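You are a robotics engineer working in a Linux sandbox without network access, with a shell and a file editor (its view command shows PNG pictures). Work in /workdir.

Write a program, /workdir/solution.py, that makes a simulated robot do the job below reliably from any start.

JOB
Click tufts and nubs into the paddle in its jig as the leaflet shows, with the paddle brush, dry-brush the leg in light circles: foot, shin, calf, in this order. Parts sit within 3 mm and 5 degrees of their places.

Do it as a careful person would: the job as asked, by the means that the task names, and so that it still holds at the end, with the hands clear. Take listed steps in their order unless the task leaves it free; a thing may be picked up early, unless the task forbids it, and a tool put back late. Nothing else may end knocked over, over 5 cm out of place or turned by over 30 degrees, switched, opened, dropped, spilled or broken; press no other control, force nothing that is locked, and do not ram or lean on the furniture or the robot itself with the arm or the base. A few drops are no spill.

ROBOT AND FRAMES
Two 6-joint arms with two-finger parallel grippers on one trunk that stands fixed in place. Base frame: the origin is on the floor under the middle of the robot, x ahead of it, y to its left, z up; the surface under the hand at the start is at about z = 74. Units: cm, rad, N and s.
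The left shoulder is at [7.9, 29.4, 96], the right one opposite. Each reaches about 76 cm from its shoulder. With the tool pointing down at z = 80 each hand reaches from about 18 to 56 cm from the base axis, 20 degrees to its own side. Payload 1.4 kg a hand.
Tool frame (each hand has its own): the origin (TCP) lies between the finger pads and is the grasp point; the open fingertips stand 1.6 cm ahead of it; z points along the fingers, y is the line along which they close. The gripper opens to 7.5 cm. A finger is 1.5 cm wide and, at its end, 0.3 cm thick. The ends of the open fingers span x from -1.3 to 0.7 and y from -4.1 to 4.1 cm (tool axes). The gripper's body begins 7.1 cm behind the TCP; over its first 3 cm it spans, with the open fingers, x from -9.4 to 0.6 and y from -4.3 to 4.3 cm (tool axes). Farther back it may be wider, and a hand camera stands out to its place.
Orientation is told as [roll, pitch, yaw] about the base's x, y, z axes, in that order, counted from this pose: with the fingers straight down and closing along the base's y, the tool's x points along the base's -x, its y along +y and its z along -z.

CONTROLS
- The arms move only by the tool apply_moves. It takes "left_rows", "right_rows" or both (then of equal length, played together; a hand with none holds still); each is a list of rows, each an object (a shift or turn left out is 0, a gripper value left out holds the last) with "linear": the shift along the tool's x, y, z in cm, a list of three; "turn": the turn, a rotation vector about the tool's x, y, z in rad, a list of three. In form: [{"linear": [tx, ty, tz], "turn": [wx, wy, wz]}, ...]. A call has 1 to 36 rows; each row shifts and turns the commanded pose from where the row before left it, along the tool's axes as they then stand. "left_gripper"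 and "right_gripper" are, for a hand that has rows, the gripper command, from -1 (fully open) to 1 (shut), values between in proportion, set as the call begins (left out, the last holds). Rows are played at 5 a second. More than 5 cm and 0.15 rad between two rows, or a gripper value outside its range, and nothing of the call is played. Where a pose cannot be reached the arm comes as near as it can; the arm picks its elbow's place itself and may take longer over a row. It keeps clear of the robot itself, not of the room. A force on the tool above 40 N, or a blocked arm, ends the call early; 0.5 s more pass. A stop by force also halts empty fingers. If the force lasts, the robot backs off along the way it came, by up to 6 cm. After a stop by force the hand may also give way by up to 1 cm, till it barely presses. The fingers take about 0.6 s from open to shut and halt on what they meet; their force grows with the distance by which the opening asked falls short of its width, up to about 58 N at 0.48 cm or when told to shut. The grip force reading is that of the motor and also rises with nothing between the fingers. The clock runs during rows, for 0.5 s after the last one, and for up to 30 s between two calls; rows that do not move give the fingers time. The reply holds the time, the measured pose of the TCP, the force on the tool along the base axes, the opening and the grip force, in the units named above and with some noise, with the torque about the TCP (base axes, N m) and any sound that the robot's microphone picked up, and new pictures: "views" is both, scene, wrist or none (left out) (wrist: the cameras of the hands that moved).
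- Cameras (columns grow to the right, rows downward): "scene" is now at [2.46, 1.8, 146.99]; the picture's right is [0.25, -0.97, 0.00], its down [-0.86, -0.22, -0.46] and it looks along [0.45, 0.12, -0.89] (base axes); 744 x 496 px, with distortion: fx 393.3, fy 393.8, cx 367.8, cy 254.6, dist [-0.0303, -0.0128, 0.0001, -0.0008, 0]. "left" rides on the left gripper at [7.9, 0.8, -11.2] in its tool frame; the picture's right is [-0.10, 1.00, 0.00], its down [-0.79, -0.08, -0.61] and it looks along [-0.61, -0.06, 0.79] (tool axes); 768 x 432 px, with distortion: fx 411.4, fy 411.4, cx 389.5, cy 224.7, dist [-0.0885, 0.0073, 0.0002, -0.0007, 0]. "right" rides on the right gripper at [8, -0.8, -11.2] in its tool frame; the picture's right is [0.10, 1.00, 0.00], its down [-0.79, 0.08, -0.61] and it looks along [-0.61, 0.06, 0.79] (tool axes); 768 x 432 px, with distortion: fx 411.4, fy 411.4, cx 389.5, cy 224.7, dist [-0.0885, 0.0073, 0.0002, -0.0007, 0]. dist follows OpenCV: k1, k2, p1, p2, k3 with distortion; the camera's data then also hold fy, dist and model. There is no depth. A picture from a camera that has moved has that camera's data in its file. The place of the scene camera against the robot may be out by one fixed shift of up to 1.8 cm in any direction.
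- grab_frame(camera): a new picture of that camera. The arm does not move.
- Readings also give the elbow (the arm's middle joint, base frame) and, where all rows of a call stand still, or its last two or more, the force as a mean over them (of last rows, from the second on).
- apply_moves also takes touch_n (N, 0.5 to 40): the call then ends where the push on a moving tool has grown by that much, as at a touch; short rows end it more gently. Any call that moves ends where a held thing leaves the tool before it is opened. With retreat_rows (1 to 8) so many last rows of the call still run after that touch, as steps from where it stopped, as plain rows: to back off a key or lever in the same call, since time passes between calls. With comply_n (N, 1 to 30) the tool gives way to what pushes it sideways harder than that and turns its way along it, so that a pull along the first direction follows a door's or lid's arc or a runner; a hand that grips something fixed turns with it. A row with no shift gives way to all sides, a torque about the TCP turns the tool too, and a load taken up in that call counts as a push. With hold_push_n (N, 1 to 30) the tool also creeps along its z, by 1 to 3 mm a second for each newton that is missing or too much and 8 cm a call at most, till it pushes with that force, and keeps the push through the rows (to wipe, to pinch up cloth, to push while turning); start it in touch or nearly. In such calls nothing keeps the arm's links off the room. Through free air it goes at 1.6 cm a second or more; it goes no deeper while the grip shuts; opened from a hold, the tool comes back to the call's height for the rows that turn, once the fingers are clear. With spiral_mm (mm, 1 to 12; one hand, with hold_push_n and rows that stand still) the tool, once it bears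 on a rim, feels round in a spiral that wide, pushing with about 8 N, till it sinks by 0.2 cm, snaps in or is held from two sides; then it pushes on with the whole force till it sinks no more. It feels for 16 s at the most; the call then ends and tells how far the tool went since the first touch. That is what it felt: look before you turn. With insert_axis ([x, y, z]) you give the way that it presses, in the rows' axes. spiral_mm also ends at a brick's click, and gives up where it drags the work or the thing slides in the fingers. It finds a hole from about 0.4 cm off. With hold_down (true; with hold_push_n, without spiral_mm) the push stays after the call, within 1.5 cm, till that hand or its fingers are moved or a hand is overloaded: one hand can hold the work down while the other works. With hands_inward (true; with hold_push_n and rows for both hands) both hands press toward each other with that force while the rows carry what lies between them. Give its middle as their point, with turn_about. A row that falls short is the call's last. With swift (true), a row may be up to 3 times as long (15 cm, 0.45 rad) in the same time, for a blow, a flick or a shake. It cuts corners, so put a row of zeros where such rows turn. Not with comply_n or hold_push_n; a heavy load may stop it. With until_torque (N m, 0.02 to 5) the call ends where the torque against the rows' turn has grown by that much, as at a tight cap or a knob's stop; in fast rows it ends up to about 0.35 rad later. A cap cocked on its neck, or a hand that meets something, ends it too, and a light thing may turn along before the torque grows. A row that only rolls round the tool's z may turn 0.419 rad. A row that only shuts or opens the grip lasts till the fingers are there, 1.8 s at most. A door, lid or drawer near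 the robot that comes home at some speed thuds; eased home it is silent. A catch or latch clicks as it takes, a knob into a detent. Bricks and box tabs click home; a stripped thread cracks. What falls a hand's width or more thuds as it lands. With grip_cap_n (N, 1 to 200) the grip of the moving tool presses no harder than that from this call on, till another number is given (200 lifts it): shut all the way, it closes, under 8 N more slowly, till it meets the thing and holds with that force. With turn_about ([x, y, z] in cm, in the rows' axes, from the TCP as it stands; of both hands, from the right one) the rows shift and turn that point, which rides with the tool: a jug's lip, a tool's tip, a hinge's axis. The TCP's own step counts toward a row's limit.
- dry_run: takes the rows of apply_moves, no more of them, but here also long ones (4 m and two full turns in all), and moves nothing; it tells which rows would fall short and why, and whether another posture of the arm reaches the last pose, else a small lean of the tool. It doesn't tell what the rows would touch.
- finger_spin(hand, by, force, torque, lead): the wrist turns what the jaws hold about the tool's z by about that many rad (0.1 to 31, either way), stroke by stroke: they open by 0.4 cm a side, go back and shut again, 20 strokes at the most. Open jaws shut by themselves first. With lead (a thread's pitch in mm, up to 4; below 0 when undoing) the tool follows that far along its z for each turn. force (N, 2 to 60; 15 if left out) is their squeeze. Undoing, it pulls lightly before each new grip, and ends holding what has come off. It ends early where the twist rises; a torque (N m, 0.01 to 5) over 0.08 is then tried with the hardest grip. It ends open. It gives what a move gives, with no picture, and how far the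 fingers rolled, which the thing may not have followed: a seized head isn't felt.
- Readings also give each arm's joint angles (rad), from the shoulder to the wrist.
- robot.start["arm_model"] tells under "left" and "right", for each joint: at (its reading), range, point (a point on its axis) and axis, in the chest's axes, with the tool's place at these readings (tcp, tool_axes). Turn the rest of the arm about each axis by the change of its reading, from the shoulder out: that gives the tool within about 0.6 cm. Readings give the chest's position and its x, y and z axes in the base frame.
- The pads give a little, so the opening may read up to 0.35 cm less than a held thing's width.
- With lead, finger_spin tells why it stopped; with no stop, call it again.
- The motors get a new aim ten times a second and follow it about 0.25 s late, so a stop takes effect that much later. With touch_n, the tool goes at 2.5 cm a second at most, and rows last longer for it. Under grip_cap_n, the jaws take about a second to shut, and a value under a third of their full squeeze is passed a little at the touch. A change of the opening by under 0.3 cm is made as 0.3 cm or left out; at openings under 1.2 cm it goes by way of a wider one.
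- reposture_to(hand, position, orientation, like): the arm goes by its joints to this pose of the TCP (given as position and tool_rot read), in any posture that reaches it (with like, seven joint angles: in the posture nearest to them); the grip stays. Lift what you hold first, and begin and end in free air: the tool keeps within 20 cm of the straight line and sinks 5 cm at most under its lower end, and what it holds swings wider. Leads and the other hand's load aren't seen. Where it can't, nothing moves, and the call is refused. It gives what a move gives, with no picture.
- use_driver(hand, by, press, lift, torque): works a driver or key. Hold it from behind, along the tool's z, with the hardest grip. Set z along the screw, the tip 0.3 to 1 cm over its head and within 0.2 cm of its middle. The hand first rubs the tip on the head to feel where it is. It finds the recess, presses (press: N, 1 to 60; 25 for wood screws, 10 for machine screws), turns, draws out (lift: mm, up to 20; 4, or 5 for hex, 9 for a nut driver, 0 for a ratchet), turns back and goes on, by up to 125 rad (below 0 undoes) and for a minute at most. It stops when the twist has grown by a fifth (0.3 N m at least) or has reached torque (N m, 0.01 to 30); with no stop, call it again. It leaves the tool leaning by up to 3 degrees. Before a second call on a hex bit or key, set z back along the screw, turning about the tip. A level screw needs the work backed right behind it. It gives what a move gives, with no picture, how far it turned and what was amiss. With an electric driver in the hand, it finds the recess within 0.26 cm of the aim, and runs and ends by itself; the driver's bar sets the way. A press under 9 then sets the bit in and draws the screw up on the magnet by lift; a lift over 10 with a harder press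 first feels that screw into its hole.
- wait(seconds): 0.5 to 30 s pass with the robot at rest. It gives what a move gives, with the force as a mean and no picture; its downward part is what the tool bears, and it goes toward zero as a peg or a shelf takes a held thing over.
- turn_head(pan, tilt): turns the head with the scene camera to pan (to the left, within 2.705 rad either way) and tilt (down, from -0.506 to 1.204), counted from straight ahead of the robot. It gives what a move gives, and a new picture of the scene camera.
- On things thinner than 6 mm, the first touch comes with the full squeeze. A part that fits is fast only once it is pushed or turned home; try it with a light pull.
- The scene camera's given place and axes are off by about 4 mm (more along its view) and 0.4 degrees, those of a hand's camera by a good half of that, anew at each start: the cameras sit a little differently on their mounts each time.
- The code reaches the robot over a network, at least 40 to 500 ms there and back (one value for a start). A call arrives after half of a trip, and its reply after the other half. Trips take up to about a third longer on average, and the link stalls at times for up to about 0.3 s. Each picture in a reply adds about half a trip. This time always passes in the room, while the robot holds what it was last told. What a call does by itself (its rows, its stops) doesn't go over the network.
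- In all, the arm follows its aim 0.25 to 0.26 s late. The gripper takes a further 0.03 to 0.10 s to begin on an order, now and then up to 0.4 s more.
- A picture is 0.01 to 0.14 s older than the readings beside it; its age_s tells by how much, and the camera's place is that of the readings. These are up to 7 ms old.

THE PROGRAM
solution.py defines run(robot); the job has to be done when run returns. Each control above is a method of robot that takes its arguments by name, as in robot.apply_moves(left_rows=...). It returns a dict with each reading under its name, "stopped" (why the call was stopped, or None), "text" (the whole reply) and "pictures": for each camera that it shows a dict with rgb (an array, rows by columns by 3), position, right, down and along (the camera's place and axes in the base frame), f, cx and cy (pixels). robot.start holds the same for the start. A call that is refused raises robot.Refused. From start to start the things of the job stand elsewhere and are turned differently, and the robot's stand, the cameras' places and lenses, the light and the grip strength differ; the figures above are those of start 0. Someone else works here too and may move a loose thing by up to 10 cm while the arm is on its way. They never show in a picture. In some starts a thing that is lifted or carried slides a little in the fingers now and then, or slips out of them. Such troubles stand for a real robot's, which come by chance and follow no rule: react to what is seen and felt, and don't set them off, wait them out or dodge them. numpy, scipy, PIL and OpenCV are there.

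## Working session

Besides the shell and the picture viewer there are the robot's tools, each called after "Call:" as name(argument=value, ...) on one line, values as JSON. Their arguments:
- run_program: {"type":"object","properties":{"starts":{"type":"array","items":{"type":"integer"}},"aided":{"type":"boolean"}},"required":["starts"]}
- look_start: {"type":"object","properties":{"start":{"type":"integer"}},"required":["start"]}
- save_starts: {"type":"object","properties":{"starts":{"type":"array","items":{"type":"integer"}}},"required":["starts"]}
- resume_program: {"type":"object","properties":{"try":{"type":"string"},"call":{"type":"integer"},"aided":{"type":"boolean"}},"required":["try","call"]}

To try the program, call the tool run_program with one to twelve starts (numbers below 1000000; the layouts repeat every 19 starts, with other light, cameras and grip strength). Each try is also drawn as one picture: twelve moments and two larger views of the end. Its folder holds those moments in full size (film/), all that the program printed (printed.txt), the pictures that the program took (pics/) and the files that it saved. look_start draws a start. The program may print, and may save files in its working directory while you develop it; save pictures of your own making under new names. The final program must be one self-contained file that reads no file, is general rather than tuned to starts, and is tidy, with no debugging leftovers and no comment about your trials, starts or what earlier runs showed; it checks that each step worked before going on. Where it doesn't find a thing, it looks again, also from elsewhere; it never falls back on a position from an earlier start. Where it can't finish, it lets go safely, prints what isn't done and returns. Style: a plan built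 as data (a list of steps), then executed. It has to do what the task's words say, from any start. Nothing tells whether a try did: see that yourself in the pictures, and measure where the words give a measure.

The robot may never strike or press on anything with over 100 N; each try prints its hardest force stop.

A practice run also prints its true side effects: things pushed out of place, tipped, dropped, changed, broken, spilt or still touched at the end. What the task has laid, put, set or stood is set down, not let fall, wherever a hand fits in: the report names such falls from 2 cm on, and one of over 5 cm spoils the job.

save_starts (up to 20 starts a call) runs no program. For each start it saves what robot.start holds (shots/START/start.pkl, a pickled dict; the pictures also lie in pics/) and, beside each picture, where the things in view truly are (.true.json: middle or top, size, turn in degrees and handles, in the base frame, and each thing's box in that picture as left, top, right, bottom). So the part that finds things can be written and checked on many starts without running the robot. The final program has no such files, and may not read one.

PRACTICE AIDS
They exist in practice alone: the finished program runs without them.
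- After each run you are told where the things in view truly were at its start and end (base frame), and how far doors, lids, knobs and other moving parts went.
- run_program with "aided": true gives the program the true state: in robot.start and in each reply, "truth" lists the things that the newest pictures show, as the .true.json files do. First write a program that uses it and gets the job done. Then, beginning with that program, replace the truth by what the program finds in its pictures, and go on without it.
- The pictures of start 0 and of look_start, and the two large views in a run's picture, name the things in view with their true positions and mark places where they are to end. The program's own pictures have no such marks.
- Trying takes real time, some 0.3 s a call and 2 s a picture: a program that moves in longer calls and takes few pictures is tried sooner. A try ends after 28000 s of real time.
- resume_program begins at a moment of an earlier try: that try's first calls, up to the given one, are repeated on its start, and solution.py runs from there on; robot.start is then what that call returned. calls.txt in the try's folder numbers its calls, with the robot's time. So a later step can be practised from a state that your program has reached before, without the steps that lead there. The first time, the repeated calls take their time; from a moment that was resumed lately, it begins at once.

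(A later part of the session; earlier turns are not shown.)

View /workdir/v/g0.png

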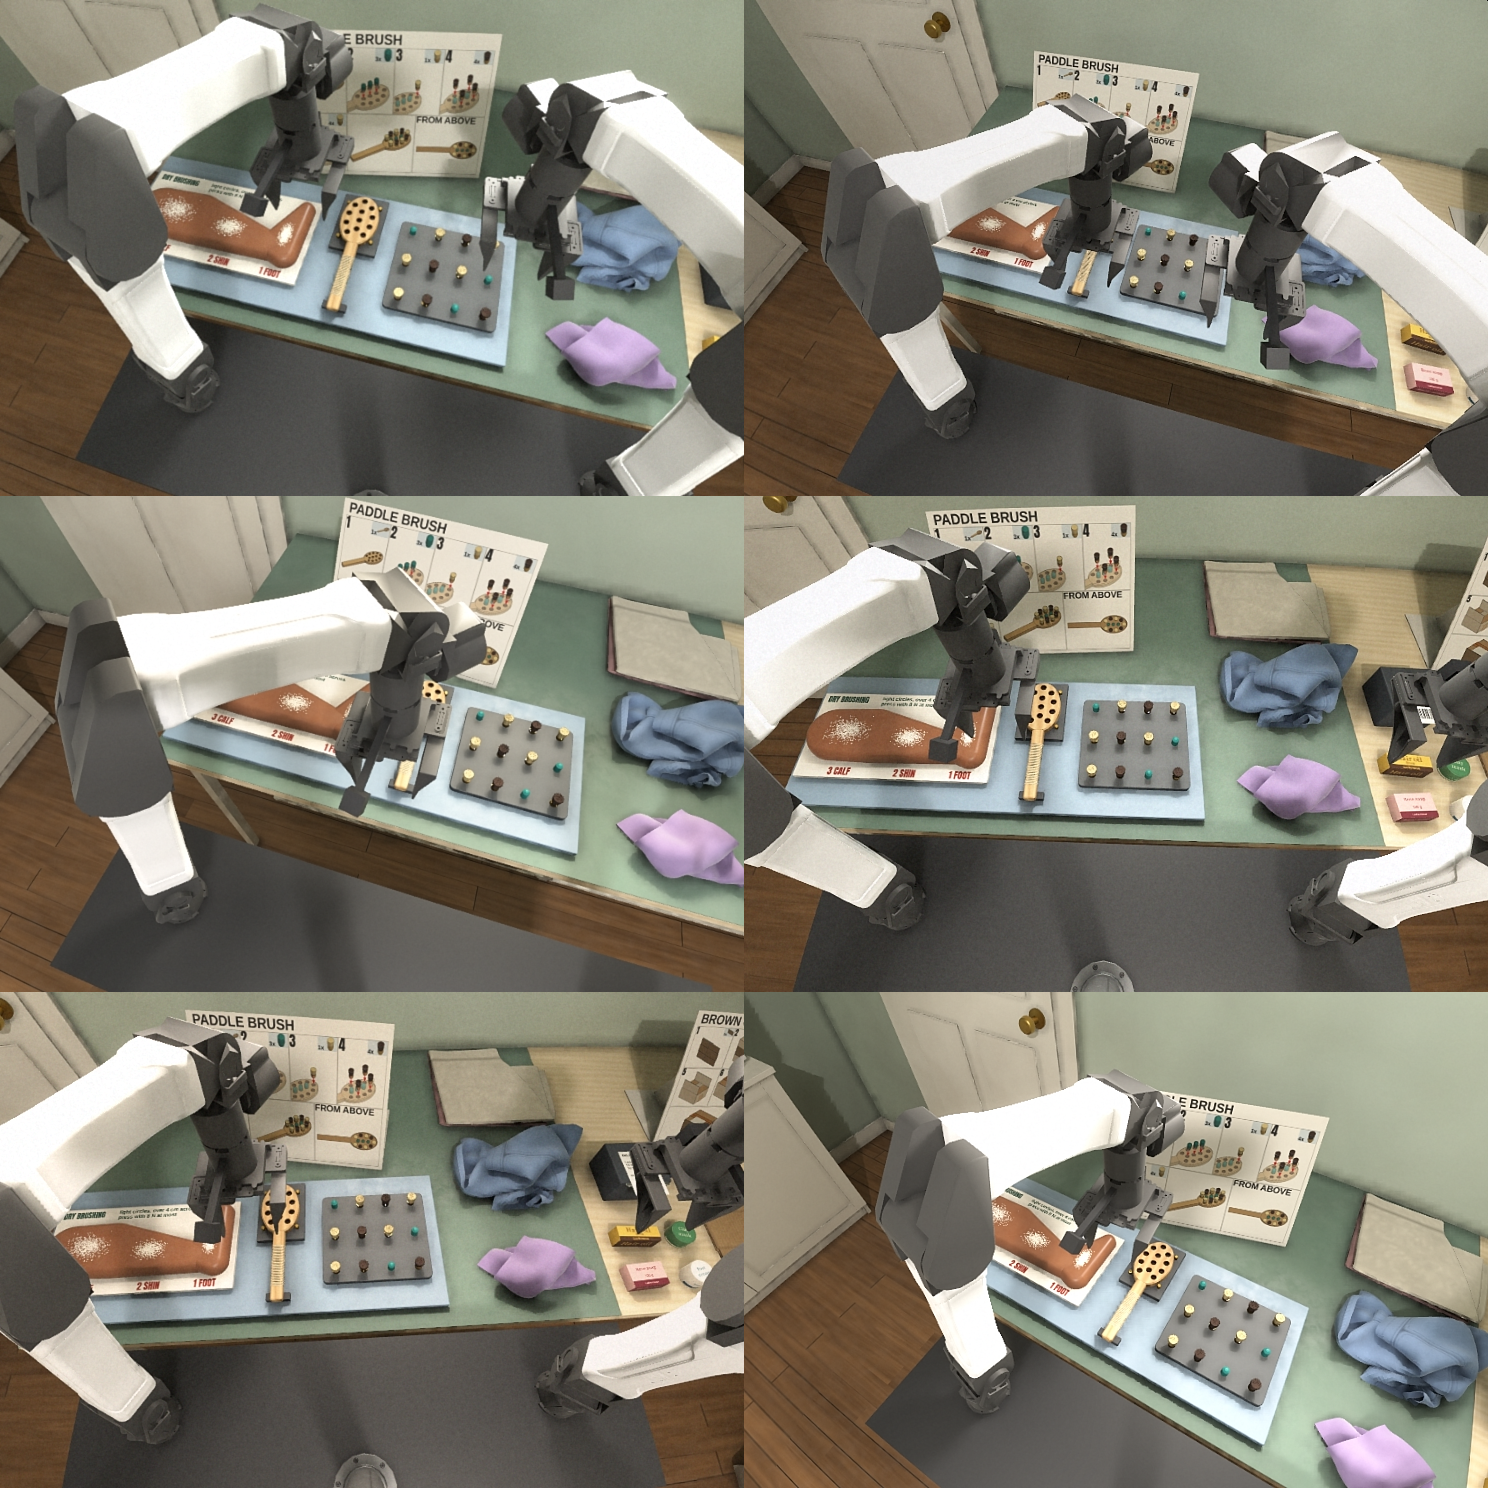

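View /workdir/v/g1.png

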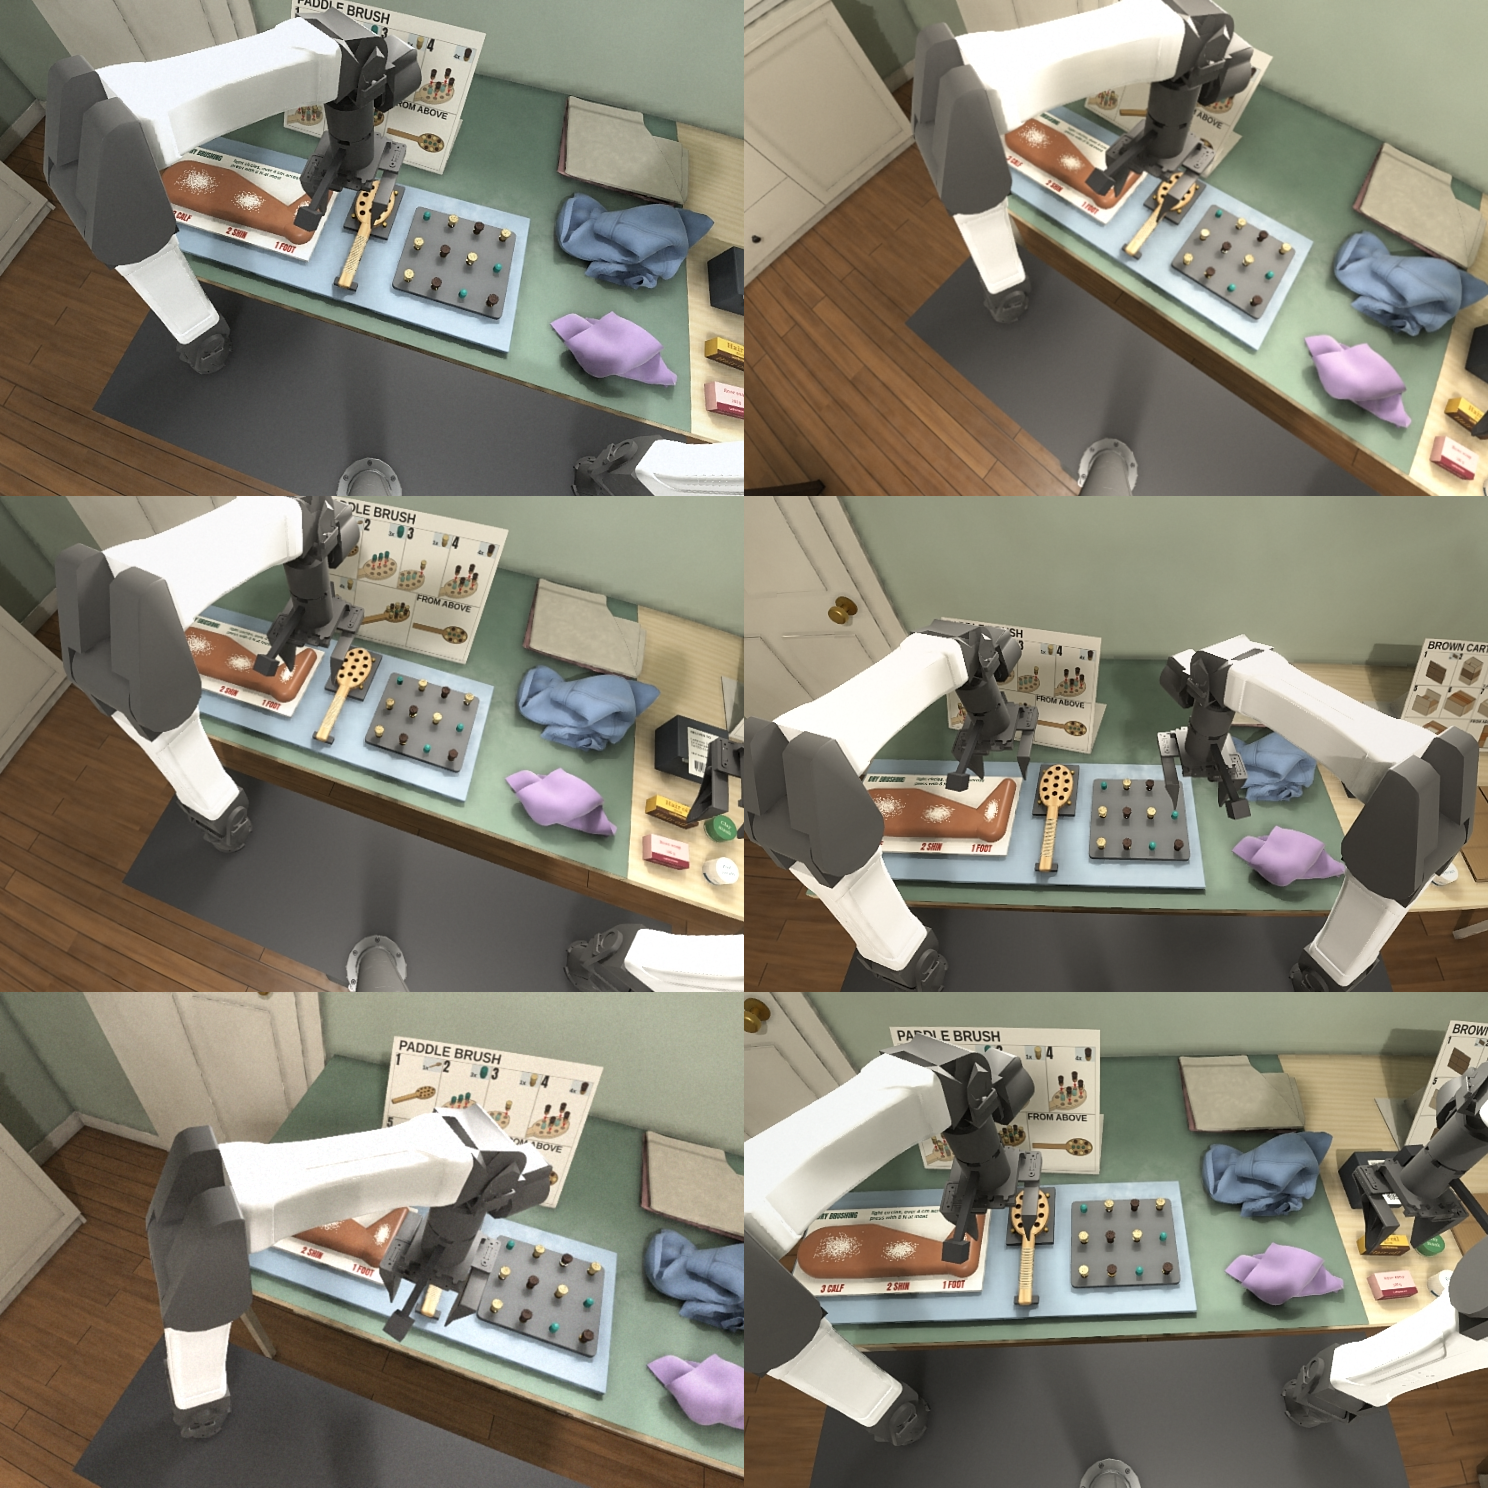

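View /workdir/v/g2.png

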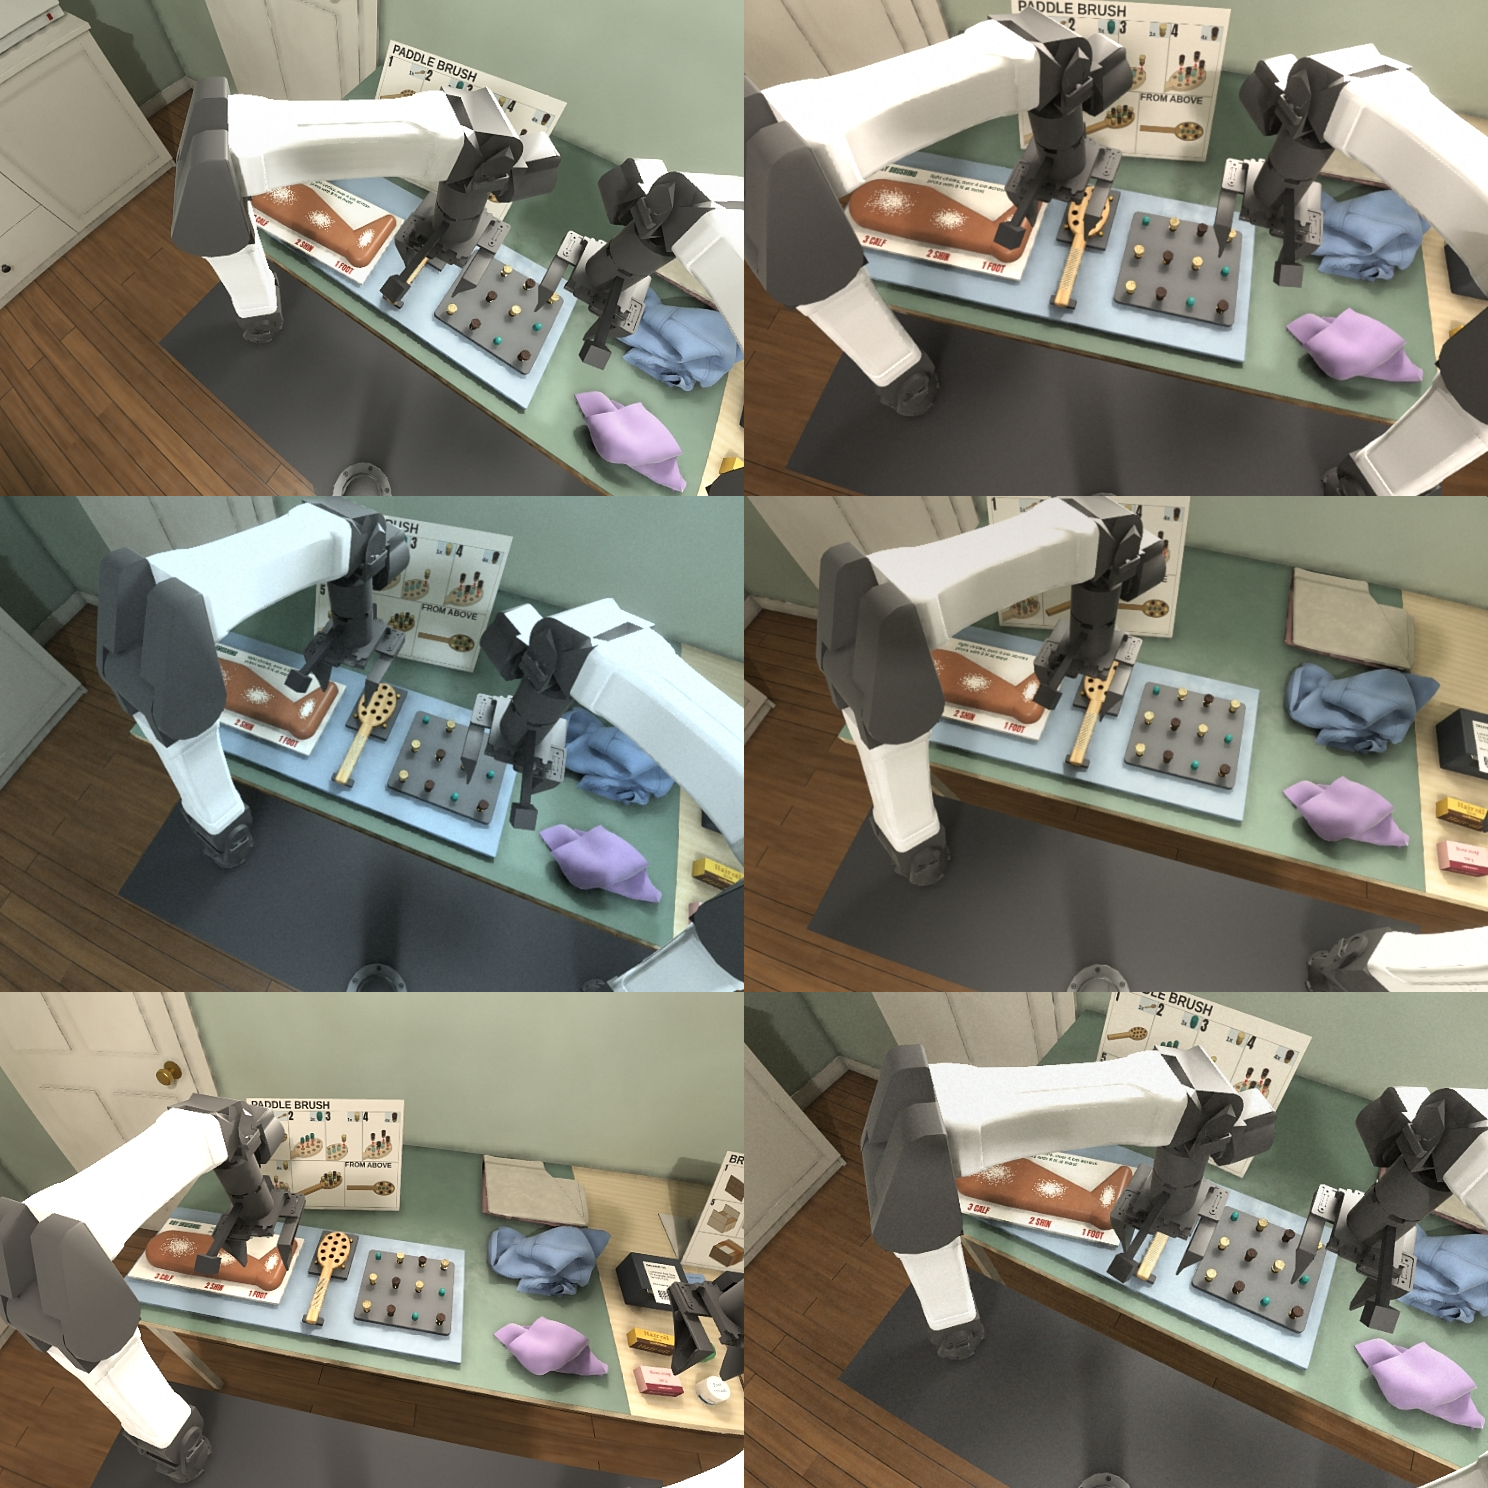

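```bash
cd /workdir; python3 -c "
import json,pickle
for s in range(19):
    d=pickle.load(open(f'shots/{s}/start.pkl','rb'))
    T={}
    for c in ['scene','left','right']:
        for t in json.load(open(f'shots/{s}/pics/000_{c}.true.json'))['things']:
            T[(t['name'],tuple(t.get('centre',t.get('top',[]))))]=t
    print('==',s,d['left_position'],d['right_position'],d['chest position'],d['head pan, tilt'], d['pictures']['scene']['position'],d['pictures']['scene']['f'],d['pictures']['left']['f'],d['pictures']['left']['rgb'].shape,d['pictures']['scene']['rgb'].shape)
    from collections import Counter
    print(Counter(k[0] for k in T))
    for k,t in T.items():
        if 'tuft' in k[0] or 'nub' in k[0]: continue
        print('   ',t['name'],t.get('centre'),t.get('size'),t.get('yaw'),t.get('foot_top_z'),t.get('handles',''))
"
```

```text
== 0 [33.83, 20.69, 98.5] [31.56, -11.42, 98.49] [0.01, -0.01, 96.01] [0.25, 1.087] [  2.46   1.8  146.99] 393.3 411.4 (432, 768, 3) (496, 744, 3)
Counter({'pale bristle tuft': 5, 'dark bristle tuft': 4, 'massage nub': 3, 'paddle brush': 1, 'practice leg': 1, 'brush work board': 1, 'purple face cloth': 1})
    paddle brush [39.3, 15.3, 77.4] [7.9, 26.5, 1.6] -90.0 [76.6, 78.2] [[33.5, 15.3, 77.4]]
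    practice leg [39.5, 44.3, 77.3] [40.0, 20.0, 3.8] -90.0 [75.4, 79.2] 
    brush work board [39.5, 23.8, 75.7] [84.0, 31.0, 3.5] -90.0 [74.0, 77.5] 
    purple face cloth [30.3, -36.5, 76.8] None None None 
== 1 [30.02, 14.64, 98.52] [25.93, -8.33, 102.05] [-0.01, 0.0, 96.01] [0.272, 0.986] [  3.22   2.19 147.77] 366.1 411.4 (432, 768, 3) (496, 744, 3)
Counter({'pale bristle tuft': 5, 'dark bristle tuft': 4, 'massage nub': 3, 'paddle brush': 1, 'practice leg': 1, 'brush work board': 1, 'purple face cloth': 1})
    paddle brush [49.3, 20.3, 77.4] [7.9, 26.5, 1.6] -90.0 [76.6, 78.2] [[43.5, 20.3, 77.4]]
    practice leg [49.5, 49.3, 77.3] [40.0, 20.0, 3.8] -90.0 [75.4, 79.2] 
    brush work board [49.5, 28.8, 75.7] [84.0, 31.0, 3.5] -90.0 [74.0, 77.5] 
    purple face cloth [40.2, -31.6, 76.8] None None None 
== 2 [26.57, 6.35, 98.52] [23.2, -49.12, 98.36] [-0.01, 0.01, 95.99] [0.305, 1.045] [  2.68   2.29 147.3 ] 417.1 411.4 (432, 768, 3) (496, 744, 3)
Counter({'pale bristle tuft': 5, 'dark bristle tuft': 4, 'massage nub': 3, 'paddle brush': 1, 'practice leg': 1, 'purple face cloth': 1, 'brush work board': 1})
    paddle brush [49.3, 5.3, 77.4] [7.9, 26.5, 1.6] -90.0 [76.6, 78.2] [[43.5, 5.3, 77.4]]
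    practice leg [49.5, 34.3, 77.3] [40.0, 20.0, 3.8] -90.0 [75.4, 79.2] 
    purple face cloth [40.3, -46.5, 76.8] None None None 
    brush work board [49.5, 13.8, 75.7] [84.0, 31.0, 3.5] -90.0 [74.0, 77.5] 
== 3 [29.09, 16.79, 98.45] [26.79, -44.78, 98.31] [0.0, -0.01, 95.99] [0.03, 1.107] [  2.52   0.22 146.85] 390.2 411.4 (432, 768, 3) (496, 744, 3)
Counter({'pale bristle tuft': 5, 'dark bristle tuft': 4, 'massage nub': 3, 'paddle brush': 1, 'practice leg': 1, 'purple face cloth': 1, 'brush work board': 1})
    paddle brush [39.3, 15.3, 77.4] [7.9, 26.5, 1.6] -90.0 [76.6, 78.2] [[33.5, 15.3, 77.4]]
    practice leg [39.5, 44.3, 77.3] [40.0, 20.0, 3.8] -90.0 [75.4, 79.2] 
    purple face cloth [30.3, -36.5, 76.8] None None None 
    brush work board [39.5, 23.8, 75.7] [84.0, 31.0, 3.5] -90.0 [74.0, 77.5] 
== 4 [30.43, 13.91, 98.49] [26.88, -44.86, 100.75] [0.0, -0.01, 96.01] [-0.065, 1.127] [  2.33  -0.45 146.7 ] 380.3 411.4 (432, 768, 3) (496, 744, 3)
Counter({'pale bristle tuft': 5, 'dark bristle tuft': 4, 'massage nub': 3, 'paddle brush': 1, 'practice leg': 1, 'brush work board': 1, 'purple face cloth': 1})
    paddle brush [39.3, 15.3, 77.4] [7.9, 26.5, 1.6] -90.0 [76.6, 78.2] [[33.5, 15.3, 77.4]]
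    practice leg [39.5, 44.3, 77.3] [40.0, 20.0, 3.8] -90.0 [75.4, 79.2] 
    brush work board [39.5, 23.8, 75.7] [84.0, 31.0, 3.5] -90.0 [74.0, 77.5] 
    purple face cloth [30.2, -36.6, 76.8] None None None 
== 5 [32.24, 22.84, 98.49] [28.81, -42.25, 98.41] [0.01, 0.0, 96.01] [0.527, 0.958] [  2.6    4.19 148.  ] 383.1 411.4 (432, 768, 3) (496, 744, 3)
Counter({'pale bristle tuft': 5, 'dark bristle tuft': 4, 'massage nub': 3, 'paddle brush': 1, 'practice leg': 1, 'purple face cloth': 1, 'brush work board': 1})
    paddle brush [39.3, 20.3, 77.4] [7.9, 26.5, 1.6] -90.0 [76.6, 78.2] [[33.5, 20.3, 77.4]]
    practice leg [39.5, 49.3, 77.3] [40.0, 20.0, 3.8] -90.0 [75.4, 79.2] 
    purple face cloth [30.2, -31.6, 76.8] None None None 
    brush work board [39.5, 28.8, 75.7] [84.0, 31.0, 3.5] -90.0 [74.0, 77.5] 
== 6 [29.86, 15.0, 98.49] [26.96, -44.92, 101.97] [0.01, 0.01, 96.01] [0.321, 1.115] [  2.1    2.22 146.8 ] 384.3 411.4 (432, 768, 3) (496, 744, 3)
Counter({'pale bristle tuft': 5, 'dark bristle tuft': 4, 'massage nub': 3, 'paddle brush': 1, 'practice leg': 1, 'brush work board': 1, 'purple face cloth': 1})
    paddle brush [39.3, 15.3, 77.4] [7.9, 26.5, 1.6] -90.0 [76.6, 78.2] [[33.5, 15.3, 77.4]]
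    practice leg [39.5, 44.3, 77.3] [40.0, 20.0, 3.8] -90.0 [75.4, 79.2] 
    brush work board [39.5, 23.8, 75.7] [84.0, 31.0, 3.5] -90.0 [74.0, 77.5] 
    purple face cloth [30.3, -36.5, 76.8] None None None 
== 7 [28.48, 17.47, 102.51] [28.29, -42.54, 98.31] [0.01, 0.0, 96.01] [0.623, 1.117] [  1.11   4.1  146.77] 343.9 411.4 (432, 768, 3) (496, 744, 3)
Counter({'pale bristle tuft': 5, 'dark bristle tuft': 4, 'massage nub': 3, 'paddle brush': 1, 'practice leg': 1, 'purple face cloth': 1, 'rose soap pack': 1})
    paddle brush [44.3, 20.3, 77.4] [7.9, 26.5, 1.6] -90.0 [76.6, 78.2] [[38.5, 20.3, 77.4]]
    practice leg [44.5, 49.3, 77.3] [40.0, 20.0, 3.8] -90.0 [75.4, 79.2] 
    purple face cloth [35.3, -31.5, 76.8] None None None 
    rose soap pack [32.5, -54.5, 75.4] [7.8, 5.0, 2.8] -87.0 [74.0, 76.8] 
== 8 [33.66, 25.33, 98.46] [29.55, -39.99, 98.56] [-0.01, -0.0, 96.01] [0.353, 1.14] [  1.82   2.36 146.62] 354.7 411.4 (432, 768, 3) (496, 744, 3)
Counter({'pale bristle tuft': 5, 'dark bristle tuft': 4, 'massage nub': 3, 'paddle brush': 1, 'practice leg': 1, 'rose soap pack': 1, 'brush work board': 1})
    paddle brush [44.3, 25.3, 77.4] [7.9, 26.5, 1.6] -90.0 [76.6, 78.2] [[38.5, 25.3, 77.4]]
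    practice leg [44.5, 54.3, 77.3] [40.0, 20.0, 3.8] -90.0 [75.4, 79.2] 
    rose soap pack [32.5, -49.5, 75.4] [7.8, 5.0, 2.8] -87.0 [74.0, 76.8] 
    brush work board [44.5, 33.8, 75.7] [84.0, 31.0, 3.5] -90.0 [74.0, 77.5] 
== 9 [36.24, 21.28, 98.48] [31.27, -12.19, 98.52] [-0.01, 0.02, 96.0] [0.016, 0.909] [4.0800e+00 1.4000e-01 1.4841e+02] 348.4 411.4 (432, 768, 3) (496, 744, 3)
Counter({'pale bristle tuft': 5, 'dark bristle tuft': 4, 'massage nub': 3, 'paddle brush': 1, 'practice leg': 1, 'brush work board': 1, 'purple face cloth': 1})
    paddle brush [39.3, 15.3, 77.4] [7.9, 26.5, 1.6] -90.0 [76.6, 78.2] [[33.5, 15.3, 77.4]]
    practice leg [39.5, 44.3, 77.3] [40.0, 20.0, 3.8] -90.0 [75.4, 79.2] 
    brush work board [39.5, 23.8, 75.7] [84.0, 31.0, 3.5] -90.0 [74.0, 77.5] 
    purple face cloth [30.3, -36.5, 76.8] None None None 
== 10 [26.95, 5.36, 98.49] [23.18, -49.17, 98.39] [0.0, -0.01, 95.99] [0.379, 1.004] [  2.81   2.95 147.62] 416.3 411.4 (432, 768, 3) (496, 744, 3)
Counter({'pale bristle tuft': 5, 'dark bristle tuft': 4, 'massage nub': 3, 'paddle brush': 1, 'practice leg': 1, 'purple face cloth': 1, 'brush work board': 1})
    paddle brush [49.3, 5.3, 77.4] [7.9, 26.5, 1.6] -90.0 [76.6, 78.2] [[43.5, 5.3, 77.4]]
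    practice leg [49.5, 34.3, 77.3] [40.0, 20.0, 3.8] -90.0 [75.4, 79.2] 
    purple face cloth [40.3, -46.5, 76.8] None None None 
    brush work board [49.5, 13.8, 75.7] [84.0, 31.0, 3.5] -90.0 [74.0, 77.5] 
== 11 [30.32, 14.5, 98.49] [26.58, -44.69, 98.23] [0.02, 0.0, 96.0] [-0.04, 1.121] [  2.39  -0.29 146.76] 376.8 411.4 (432, 768, 3) (496, 744, 3)
Counter({'pale bristle tuft': 5, 'dark bristle tuft': 4, 'massage nub': 3, 'paddle brush': 1, 'practice leg': 1, 'purple face cloth': 1, 'brush work board': 1})
    paddle brush [39.3, 15.3, 77.4] [7.9, 26.5, 1.6] -90.0 [76.6, 78.2] [[33.5, 15.3, 77.4]]
    practice leg [39.5, 44.3, 77.3] [40.0, 20.0, 3.8] -90.0 [75.4, 79.2] 
    purple face cloth [30.2, -36.6, 76.8] None None None 
    brush work board [39.5, 23.8, 75.7] [84.0, 31.0, 3.5] -90.0 [74.0, 77.5] 
== 12 [25.46, 9.76, 100.54] [31.73, -10.79, 98.51] [-0.02, 0.01, 95.99] [0.625, 1.075] [  1.39   4.32 147.08] 347.9 411.4 (432, 768, 3) (496, 744, 3)
Counter({'pale bristle tuft': 5, 'dark bristle tuft': 4, 'massage nub': 3, 'paddle brush': 1, 'practice leg': 1, 'brush work board': 1, 'purple face cloth': 1})
    paddle brush [39.3, 15.3, 77.4] [7.9, 26.5, 1.6] -90.0 [76.6, 78.2] [[33.5, 15.3, 77.4]]
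    practice leg [34.5, 43.7, 77.3] [40.0, 20.0, 3.8] -85.0 [75.4, 79.2] 
    brush work board [39.5, 23.8, 75.7] [84.0, 31.0, 3.5] -90.0 [74.0, 77.5] 
    purple face cloth [30.3, -36.5, 76.8] None None None 
== 13 [30.17, 14.73, 98.46] [31.41, -11.6, 98.51] [0.0, -0.01, 96.01] [0.229, 1.086] [  2.52   1.65 147.01] 417.0 411.4 (432, 768, 3) (496, 744, 3)
Counter({'pale bristle tuft': 5, 'dark bristle tuft': 4, 'massage nub': 3, 'paddle brush': 1, 'practice leg': 1, 'brush work board': 1, 'purple face cloth': 1})
    paddle brush [39.3, 15.3, 77.4] [7.9, 26.5, 1.6] -90.0 [76.6, 78.2] [[33.5, 15.3, 77.4]]
    practice leg [39.5, 44.3, 77.3] [40.0, 20.0, 3.8] -90.0 [75.4, 79.2] 
    brush work board [39.5, 23.8, 75.7] [84.0, 31.0, 3.5] -90.0 [74.0, 77.5] 
    purple face cloth [30.3, -36.5, 76.8] None None None 
== 14 [33.6, 21.08, 98.46] [27.01, -5.05, 98.49] [0.01, 0.01, 95.99] [0.393, 1.094] [  2.07   2.76 146.93] 367.2 411.4 (432, 768, 3) (496, 744, 3)
Counter({'pale bristle tuft': 5, 'dark bristle tuft': 4, 'massage nub': 3, 'paddle brush': 1, 'practice leg': 1, 'brush work board': 1, 'purple face cloth': 1})
    paddle brush [39.3, 20.3, 77.4] [7.9, 26.5, 1.6] -90.0 [76.6, 78.2] [[33.5, 20.3, 77.4]]
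    practice leg [39.5, 49.3, 77.3] [40.0, 20.0, 3.8] -90.0 [75.4, 79.2] 
    brush work board [39.5, 28.8, 75.7] [84.0, 31.0, 3.5] -90.0 [74.0, 77.5] 
    purple face cloth [30.3, -31.5, 76.8] None None None 
== 15 [31.15, 12.23, 98.54] [26.74, -45.04, 102.54] [-0.0, -0.0, 95.98] [0.274, 1.115] [  2.19   1.91 146.79] 393.5 411.4 (432, 768, 3) (496, 744, 3)
Counter({'pale bristle tuft': 5, 'dark bristle tuft': 4, 'massage nub': 3, 'paddle brush': 1, 'practice leg': 1, 'brush work board': 1, 'purple face cloth': 1})
    paddle brush [44.3, 15.3, 77.4] [7.9, 26.5, 1.6] -90.0 [76.6, 78.2] [[38.5, 15.3, 77.4]]
    practice leg [44.5, 44.3, 77.3] [40.0, 20.0, 3.8] -90.0 [75.4, 79.2] 
    brush work board [44.5, 23.8, 75.7] [84.0, 31.0, 3.5] -90.0 [74.0, 77.5] 
    purple face cloth [35.2, -36.6, 76.8] None None None 
== 16 [34.56, 25.09, 100.85] [27.91, -42.87, 101.52] [-0.01, -0.0, 96.0] [0.194, 0.897] [  4.01   1.69 148.52] 353.0 411.4 (432, 768, 3) (496, 744, 3)
Counter({'pale bristle tuft': 5, 'dark bristle tuft': 4, 'massage nub': 3, 'paddle brush': 1, 'practice leg': 1, 'purple face cloth': 1, 'brush work board': 1})
    paddle brush [49.3, 20.3, 77.4] [7.9, 26.5, 1.6] -90.0 [76.6, 78.2] [[43.5, 20.3, 77.4]]
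    practice leg [49.5, 49.3, 77.3] [40.0, 20.0, 3.8] -90.0 [75.4, 79.2] 
    purple face cloth [40.2, -31.6, 76.8] None None None 
    brush work board [49.5, 28.8, 75.7] [84.0, 31.0, 3.5] -90.0 [74.0, 77.5] 
== 17 [26.15, 7.81, 98.51] [30.59, -13.7, 100.64] [0.0, 0.02, 96.0] [0.466, 1.093] [  1.88   3.26 146.96] 402.9 411.4 (432, 768, 3) (496, 744, 3)
Counter({'pale bristle tuft': 5, 'dark bristle tuft': 4, 'massage nub': 3, 'paddle brush': 1, 'practice leg': 1, 'brush work board': 1, 'purple face cloth': 1})
    paddle brush [44.3, 10.3, 77.4] [7.9, 26.5, 1.6] -90.0 [76.6, 78.2] [[38.5, 10.3, 77.4]]
    practice leg [41.1, 39.1, 77.3] [40.0, 20.0, 3.8] -78.0 [75.4, 79.2] 
    brush work board [44.5, 18.8, 75.7] [84.0, 31.0, 3.5] -90.0 [74.0, 77.5] 
    purple face cloth [35.3, -41.5, 76.8] None None None 
== 18 [29.27, 16.42, 98.5] [26.74, -44.74, 98.18] [0.01, -0.01, 96.0] [0.021, 1.093] [  2.64   0.15 146.95] 385.3 411.4 (432, 768, 3) (496, 744, 3)
Counter({'pale bristle tuft': 5, 'dark bristle tuft': 4, 'massage nub': 3, 'paddle brush': 1, 'practice leg': 1, 'purple face cloth': 1, 'brush work board': 1})
    paddle brush [39.3, 15.3, 77.4] [7.9, 26.5, 1.6] -90.0 [76.6, 78.2] [[33.5, 15.3, 77.4]]
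    practice leg [39.5, 44.3, 77.3] [40.0, 20.0, 3.8] -90.0 [75.4, 79.2] 
    purple face cloth [30.3, -36.5, 76.8] None None None 
    brush work board [39.5, 23.8, 75.7] [84.0, 31.0, 3.5] -90.0 [74.0, 77.5] 
```

```bash
cd /workdir; mkdir -p dev; cat > dev/lib0.py <<'EOF'
import numpy as np, cv2, pickle, os, time
from scipy.spatial.transform import Rotation as Rot
np.set_printoptions(precision=3, suppress=True, linewidth=160)
R0 = np.diag([-1., 1., -1.])
def rpy(r=0, p=0, y=0):
    return Rot.from_euler('xyz', [r, p, y]).as_matrix() @ R0
LOG=[]
class Arm:
    def __init__(s, robot, side):
        s.robot, s.side = robot, side
        s.take(robot.start)
    def take(s, r):
        s.r = r
        s.p = np.array(r[s.side+'_position'], float)
        s.R = rpy(*r[s.side+'_tool_rot'])
        s.f = np.array(r[s.side+'_ft_force'], float)
        LOG.append(r)
        return r
    def rows(s, p0, R0_, way, step=3.0, turn=0.12):
        out=[]
        for p1,R1 in way:
            p1=np.array(p1,float)
            w = Rot.from_matrix(R0_.T@R1).as_rotvec()
            n = max(1,int(np.ceil(max(np.linalg.norm(p1-p0)/step, np.linalg.norm(w)/turn))))
            R=R0_
            for i in range(n):
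                out.append({'linear':(R.T@(p1-p0)/n).tolist(),'turn':(w/n).tolist()})
                R=R@Rot.from_rotvec(w/n).as_matrix()
            p0,R0_=p1,R1
        return out
    def call(s, rows, grip=None, **kw):
        kw[s.side+'_rows']=rows
        if grip is not None: kw[s.side+'_gripper']=grip
        return s.take(s.robot.apply_moves(**kw))
    def go(s, p, R=None, step=3.0, still=1, **kw):
        R = s.R if R is None else R
        rows = s.rows(s.p, s.R, [(p,R)], step)+[{'linear':[0,0,0]}]*still
        while len(rows)>36:
            s.call(rows[:36]); rows=rows[36:]
        r=s.call(rows, **kw)
        print(s.side,'go',np.array(p,float),'err',s.p-p,'rot err deg',np.degrees(Rot.from_matrix(s.R@R.T).as_rotvec()),'F',s.f,r['stopped'],'t',r['clock'])
        return r
def dump():
    pickle.dump(LOG,open('log.pkl','wb'))
EOF
cat > dev/e1.py <<'EOF'
def run(robot):
    print(os.getcwd(), os.listdir('.'), [a for a in dir(robot) if not a.startswith('_')])
    L=Arm(robot,'left'); R=Arm(robot,'right')
    R.go([28,-35,100],rpy())
    r=L.go([52,11,97],rpy(0,-0.45,0),views='wrist')
    print(r['text']); print(r.keys())
    L.go([60,4,92],rpy(0,-0.45,0),views='wrist')
    L.go([60,2,86],rpy(0,-0.45,0),views='wrist')
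    L.go([60,16,93],rpy(0,-0.45,0),views='wrist')
    L.go([59,17,86],rpy(0,-0.45,0),views='wrist')
    L.go([44,15.3,90],rpy(0,0,0),views='wrist')
    L.go([46,15.3,82],rpy(0,0,0),views='wrist')
    L.go([45,15.3,84],rpy(0,0.5,0),views='wrist')
    L.go([40,15.3,88],rpy(0,0,-1.2),views='wrist')
    L.go([39.5,3.8,83],rpy(0,0,0),views='wrist')
    L.go([38,44,100],rpy(0,0.4,0),views='wrist')
    L.go([20,55,100],rpy(0,0,0.6),views='scene')
    dump()
EOF
cat dev/lib0.py dev/e1.py > solution.py
```

```text
(no output)
```

Call:
run_program(starts=[0], aided=true)

```text
start 0: the program ran to its end; ended at 32 s after 13 calls; force stops 0; side effects: none; picture: runs/002_start0/film.png
truly, at the start (base frame, cm): massage nub middle [32.0, -7.2, 77.2], turned -90.0 degrees; massage nub middle [39.5, -12.7, 77.2], turned -90.0 degrees; massage nub middle [47.0, 3.8, 77.2], turned -90.0 degrees; pale bristle tuft middle [32.0, 3.8, 77.5], turned -90.0 degrees; dark bristle tuft middle [39.5, -1.7, 77.5], turned -90.0 degrees; pale bristle tuft middle [47.0, -12.7, 77.5], turned -90.0 degrees; dark bristle tuft middle [32.0, -12.7, 77.5], turned -90.0 degrees; pale bristle tuft middle [39.5, -7.2, 77.5], turned -90.0 degrees; dark bristle tuft middle [47.0, -7.2, 77.5], turned -90.0 degrees; pale bristle tuft middle [47.0, -1.7, 77.5], turned -90.0 degrees; dark bristle tuft middle [32.0, -1.7, 77.5], turned -90.0 degrees; pale bristle tuft middle [39.5, 3.8, 77.5], turned -90.0 degrees; paddle brush middle [39.3, 15.3, 77.4], turned -90.0 degrees; practice leg middle [39.5, 44.3, 77.3], turned -90.0 degrees; brush work board middle [39.5, 23.8, 75.7], turned -90.0 degrees; purple face cloth middle [30.3, -36.5, 76.8], its own corners [[32.5, -25.3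, 74.3], [36.1, -37.0, 74.5], [26.8, -48.0, 74.3], [36.6, -34.8, 78.6]], 21% lying open
truly, at the end (base frame, cm): massage nub middle [32.0, -7.2, 77.2], turned -90.0 degrees; massage nub middle [39.5, -12.7, 77.2], turned -90.0 degrees; massage nub middle [47.0, 3.8, 77.2], turned -90.0 degrees; pale bristle tuft middle [32.0, 3.8, 77.5], turned -90.0 degrees; dark bristle tuft middle [39.5, -1.7, 77.5], turned -90.0 degrees; pale bristle tuft middle [47.0, -12.7, 77.5], turned -90.0 degrees; dark bristle tuft middle [32.0, -12.7, 77.5], turned -90.0 degrees; pale bristle tuft middle [39.5, -7.2, 77.5], turned -90.0 degrees; dark bristle tuft middle [47.0, -7.2, 77.5], turned -90.0 degrees; pale bristle tuft middle [47.0, -1.7, 77.5], turned -90.0 degrees; dark bristle tuft middle [32.0, -1.7, 77.5], turned -90.0 degrees; pale bristle tuft middle [39.5, 3.8, 77.5], turned -90.0 degrees; paddle brush middle [39.3, 15.3, 77.4], turned -90.0 degrees; practice leg middle [39.5, 44.3, 77.3], turned -90.0 degrees; purple face cloth middle [30.3, -36.5, 76.8], its own corners [[32.5, -25.3, 74.3], [36.1, -37.0, 74.5], [26.8, -48.0, 74.3], [36.6, -34.8, 78.6]], 21% lying open; rose soap pack middle [27.5, -59.5, 75.4], turned -87.0 degrees
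0.8] None t 5.1
clock: 5.1
left_position: [51.57, 11.01, 96.94]
left_tool_rot: [-0.005, -0.44, -0.005]
left_ft_force: [-0.3, 0.2, 0.8]
left_torque: [-0.05, 0.02, -0.04]
left_opening: 7.49
left_gripper_force: 0.1
left_joint angles: [0.419, 0.682, 0.0, 0.962, 1.087, 1.737, 0.377]
left_elbow: [23.11, 22.39, 116.51]
right_position: [28.01, -35.17, 99.91]
right_tool_rot: [-0.009, 0.0, -0.01]
right_ft_force: [2.2, 0.1, -0.8]
right_torque: [-0.03, -0.02, -0.04]
right_opening: 7.49
right_gripper_force: 0.1
right_joint angles: [-0.19, -0.012, 0.0, 1.761, 1.389, 1.58, -0.18]
right_elbow: [7.71, -30.31, 122.4]
left joints allow a turn about the tool's z of: [2.443, -1.571]
chest position: [0.01, -0.01, 96.01]
chest axes: [[1.0, 0.0, 0.0], [0.0, 1.0, 0.0], [0.0, 0.0, 1.0]]
head pan, tilt: [0.25, 1.087]
dict_keys(['stopped', 'text', 'clock', 'left_position', 'left_tool_rot', 'left_ft_force', 'left_torque', 'left_opening', 'left_gripper_force', 'left_joint angles', 'left_elbow', 'right_position', 'right_tool_rot', 'right_ft_force', 'right_torque', 'right_opening', 'right_gripper_force', 'right_joint angles', 'right_elbow', "left joints allow a turn about the tool's z of", 'chest position', 'chest axes', 'head pan, tilt', 'truth', 'pictures'])
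left go [60.  4. 92.] err [-3.88  3.42  3.07] rot err deg [-0.721 -1.374 -0.587] F [-1.8  0.9  0.3] None t 6.7
left go [60.  2. 86.] err [-4.13  5.11  7.18] rot err deg [ 0.158  0.572 -0.499] F [-2.4  1.2  0.3] None t 7.9
left go [60. 16. 93.] err [0.32 0.11 0.38] rot err deg [-0.133 -1.492  1.527] F [-3.1  0.4  0.4] None t 10.1
left go [59. 17. 86.] err [-0.34  0.05 -0.69] rot err deg [ 0.63   1.601 -0.225] F [ 7.2 -2.3 -0.9] None t 11.9
left go [44.  15.3 90. ] err [ 0.32  0.22 -0.01] rot err deg [ 0.104 -1.319 -0.915] F [ 5.  -1.2  0.6] None t 14.4
left go [46.  15.3 82. ] err [-0.33 -0.08  0.24] rot err deg [ 0.     0.516 -0.057] F [-4.9  0.5  0.5] None t 16.2
left go [45.  15.3 84. ] err [ 0.67 -0.17 -1.08] rot err deg [ -0.298 -15.586   0.713] F [-5.3  0.2 -0.4] None t 17.9
left go [40.  15.3 88. ] err [-0.45  0.16  0.03] rot err deg [-0.256  2.055  0.582] F [ 4.5 -1.7 -0.3] None t 21.4
left go [39.5  3.8 83. ] err [-0.06 -0.12  0.18] rot err deg [-0.289 -0.168 -1.662] F [-4.   3.6 -0.5] None t 24.7
left go [ 38.  44. 100.] err [  0.4  -14.33  -5.75] rot err deg [-0.017 -9.741  1.122] F [-1.5 -0.6  0.6] None t 27.7
left go [ 20.  55. 100.] err [0.3  0.45 0.15] rot err deg [ 1.006  1.17  -0.292] F [-3.  -3.4 -1.9] None t 31.1
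```

```bash
cd /workdir; ls runs runs/002_start0 runs/002_start0/pics; head -5 runs/002_start0/printed.txt; cat runs/002_start0/calls.txt | cut -c1-300; python3 -c "
import pickle
L=pickle.load(open('runs/002_start0/log.pkl','rb'))
for r in L:
    print([l for l in r['text'].split('\n') if not l.startswith(('left_','right_','chest','head','clock'))], r['left_joint angles'])
"
```

```text
runs:
002_start0

runs/002_start0:
calls.txt
film
film.png
log.pkl
pics
printed.txt
solution.py

runs/002_start0/pics:
000_left.json
000_left.png
000_right.json
000_right.png
000_scene.json
000_scene.png
002_left.json
002_left.png
004_left.json
004_left.png
005_left.json
005_left.png
006_left.json
006_left.png
008_left.json
008_left.png
009_left.json
009_left.png
010_left.json
010_left.png
012_left.json
012_left.png
013_left.json
013_left.png
015_left.json
015_left.png
016_left.json
016_left.png
018_scene.json
018_scene.png
/workdir/runs/002_start0 ['.link', 'solution.py', 'printed.txt', 'pics'] ['Refused', 'start']
right go [ 28. -35. 100.] err [ 0.02 -0.16 -0.1 ] rot err deg [-0.517 -0.11  -0.917] F [ 1.9 -0.3 -0.1] None t 2.5
left go [52. 11. 97.] err [-0.43  0.01 -0.06] rot err deg [-0.257  0.574 -0.41 ] F [-0.3  0.2  0.8] None t 5.1
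clock: 5.1
left_position: [51.57, 11.01, 96.94]
1 2.5 s apply_moves
2 5.1 s apply_moves
3 6.7 s apply_moves
4 7.9 s apply_moves
5 10.1 s apply_moves
6 11.9 s apply_moves
7 14.4 s apply_moves
8 16.2 s apply_moves
9 17.9 s apply_moves
10 21.4 s apply_moves
11 24.7 s apply_moves
12 27.7 s apply_moves
13 31.1 s apply_moves
[] [0.286, 0.237, 0.0, 1.539, 1.36, 1.578, 0.278]
[] [0.286, 0.237, 0.0, 1.539, 1.36, 1.578, 0.278]
["right joints allow a turn about the tool's z of: [2.443, -1.92]"] [0.286, 0.237, 0.0, 1.539, 1.36, 1.578, 0.278]
["left joints allow a turn about the tool's z of: [2.443, -1.571]"] [0.419, 0.682, 0.0, 0.962, 1.087, 1.737, 0.377]
["left hand out of reach, approached as far as the arm can: row 3 (row 3: the arm can't take that pose from this posture; short by 1.9 cm and 0.0 rad)", "left joints allow a turn about the tool's z of: [0.0, -0.175]"] [0.449, 1.089, 0.0, 0.3, 1.314, 1.754, 0.4]
["left hand out of reach, approached as far as the arm can: row 1 (row 1: the arm can't take that pose from this posture; short by 1.0 cm and 0.0 rad)", "left joints allow a turn about the tool's z of: [0.0, -0.175]"] [0.456, 1.131, 0.0, 0.284, 1.325, 1.759, 0.408]
["left joints allow a turn about the tool's z of: [0.0, -0.175]"] [0.269, 1.129, 0.0, 0.295, 1.258, 1.702, 0.265]
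["left joints allow a turn about the tool's z of: [2.269, -1.745]"] [0.257, 0.949, 0.0, 0.953, 0.831, 1.682, 0.227]
["left joints allow a turn about the tool's z of: [2.443, -1.745]"] [0.332, 0.723, 0.0, 1.155, 1.243, 1.58, 0.316]
["left joints allow a turn about the tool's z of: [2.443, -1.745]"] [0.323, 0.88, 0.0, 1.197, 1.073, 1.567, 0.321]
['left hand out of reach, approached as far as the arm can: row 3 (row 3: joint 4 at its end (1 is at the shoulder); short by 0.2 cm and 0.052 rad)', "left joints allow a turn about the tool's z of: [2.443, -1.745]"] [0.298, 1.171, 0.0, 0.679, 1.51, 1.496, 0.302]
["left joints allow a turn about the tool's z of: [1.222, -2.967]"] [0.478, 0.564, 0.0, 1.499, 1.107, 1.55, -0.714]
["left joints allow a turn about the tool's z of: [2.793, -1.396]"] [0.609, 0.838, 0.0, 1.23, 1.066, 1.567, 0.579]
['left hand out of reach, approached as far as the arm can: row 10 (row 10: joint 4 at its end (1 is at the shoulder); short by 0.8 cm and 0.017 rad)', "left joints allow a turn about the tool's z of: [2.094, -2.094]"] [0.003, 0.604, 0.0, 1.251, 1.517, 1.564, 0.023]
["left joints allow a turn about the tool's z of: [1.571, -2.618]"] [-0.986, 0.229, 0.0, 1.487, 1.424, 1.597, -0.393]
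```

```bash
cd /workdir; cat > dev/sheet.py <<'EOF'
import sys
from PIL import Image, ImageDraw
# usage: sheet.py out cols scale rot files...
out,cols,sc,rot=sys.argv[1],int(sys.argv[2]),float(sys.argv[3]),int(sys.argv[4])
ims=[]
for f in sys.argv[5:]:
    crop=None
    if '@' in f:
        f,c=f.split('@'); crop=tuple(map(int,c.split(',')))
    im=Image.open(f).convert('RGB')
    if crop: im=im.crop(crop)
    im=im.rotate(rot).resize((int(im.width*sc),int(im.height*sc)),Image.LANCZOS)
    ImageDraw.Draw(im).text((2,2),f.split('/')[-1][:-4],fill=(255,0,255))
    ims.append(im)
w=max(i.width for i in ims);h=max(i.height for i in ims)
S=Image.new('RGB',(w*cols,h*((len(ims)+cols-1)//cols)))
for k,i in enumerate(ims): S.paste(i,(k%cols*w,k//cols*h))
S.save(out)
EOF
P=runs/002_start0/pics; python3 dev/sheet.py v/a.png 2 1 180 $P/002_left.png $P/004_left.png $P/006_left.png $P/008_left.png; python3 dev/sheet.py v/b.png 2 1 180 $P/009_left.png $P/010_left.png $P/012_left.png $P/013_left.png $P/015_left.png $P/016_left.png;  python3 dev/sheet.py v/c.png 1 2.5 0 $P/018_scene.png@80,10,530,380
```

```text
(no output)
```

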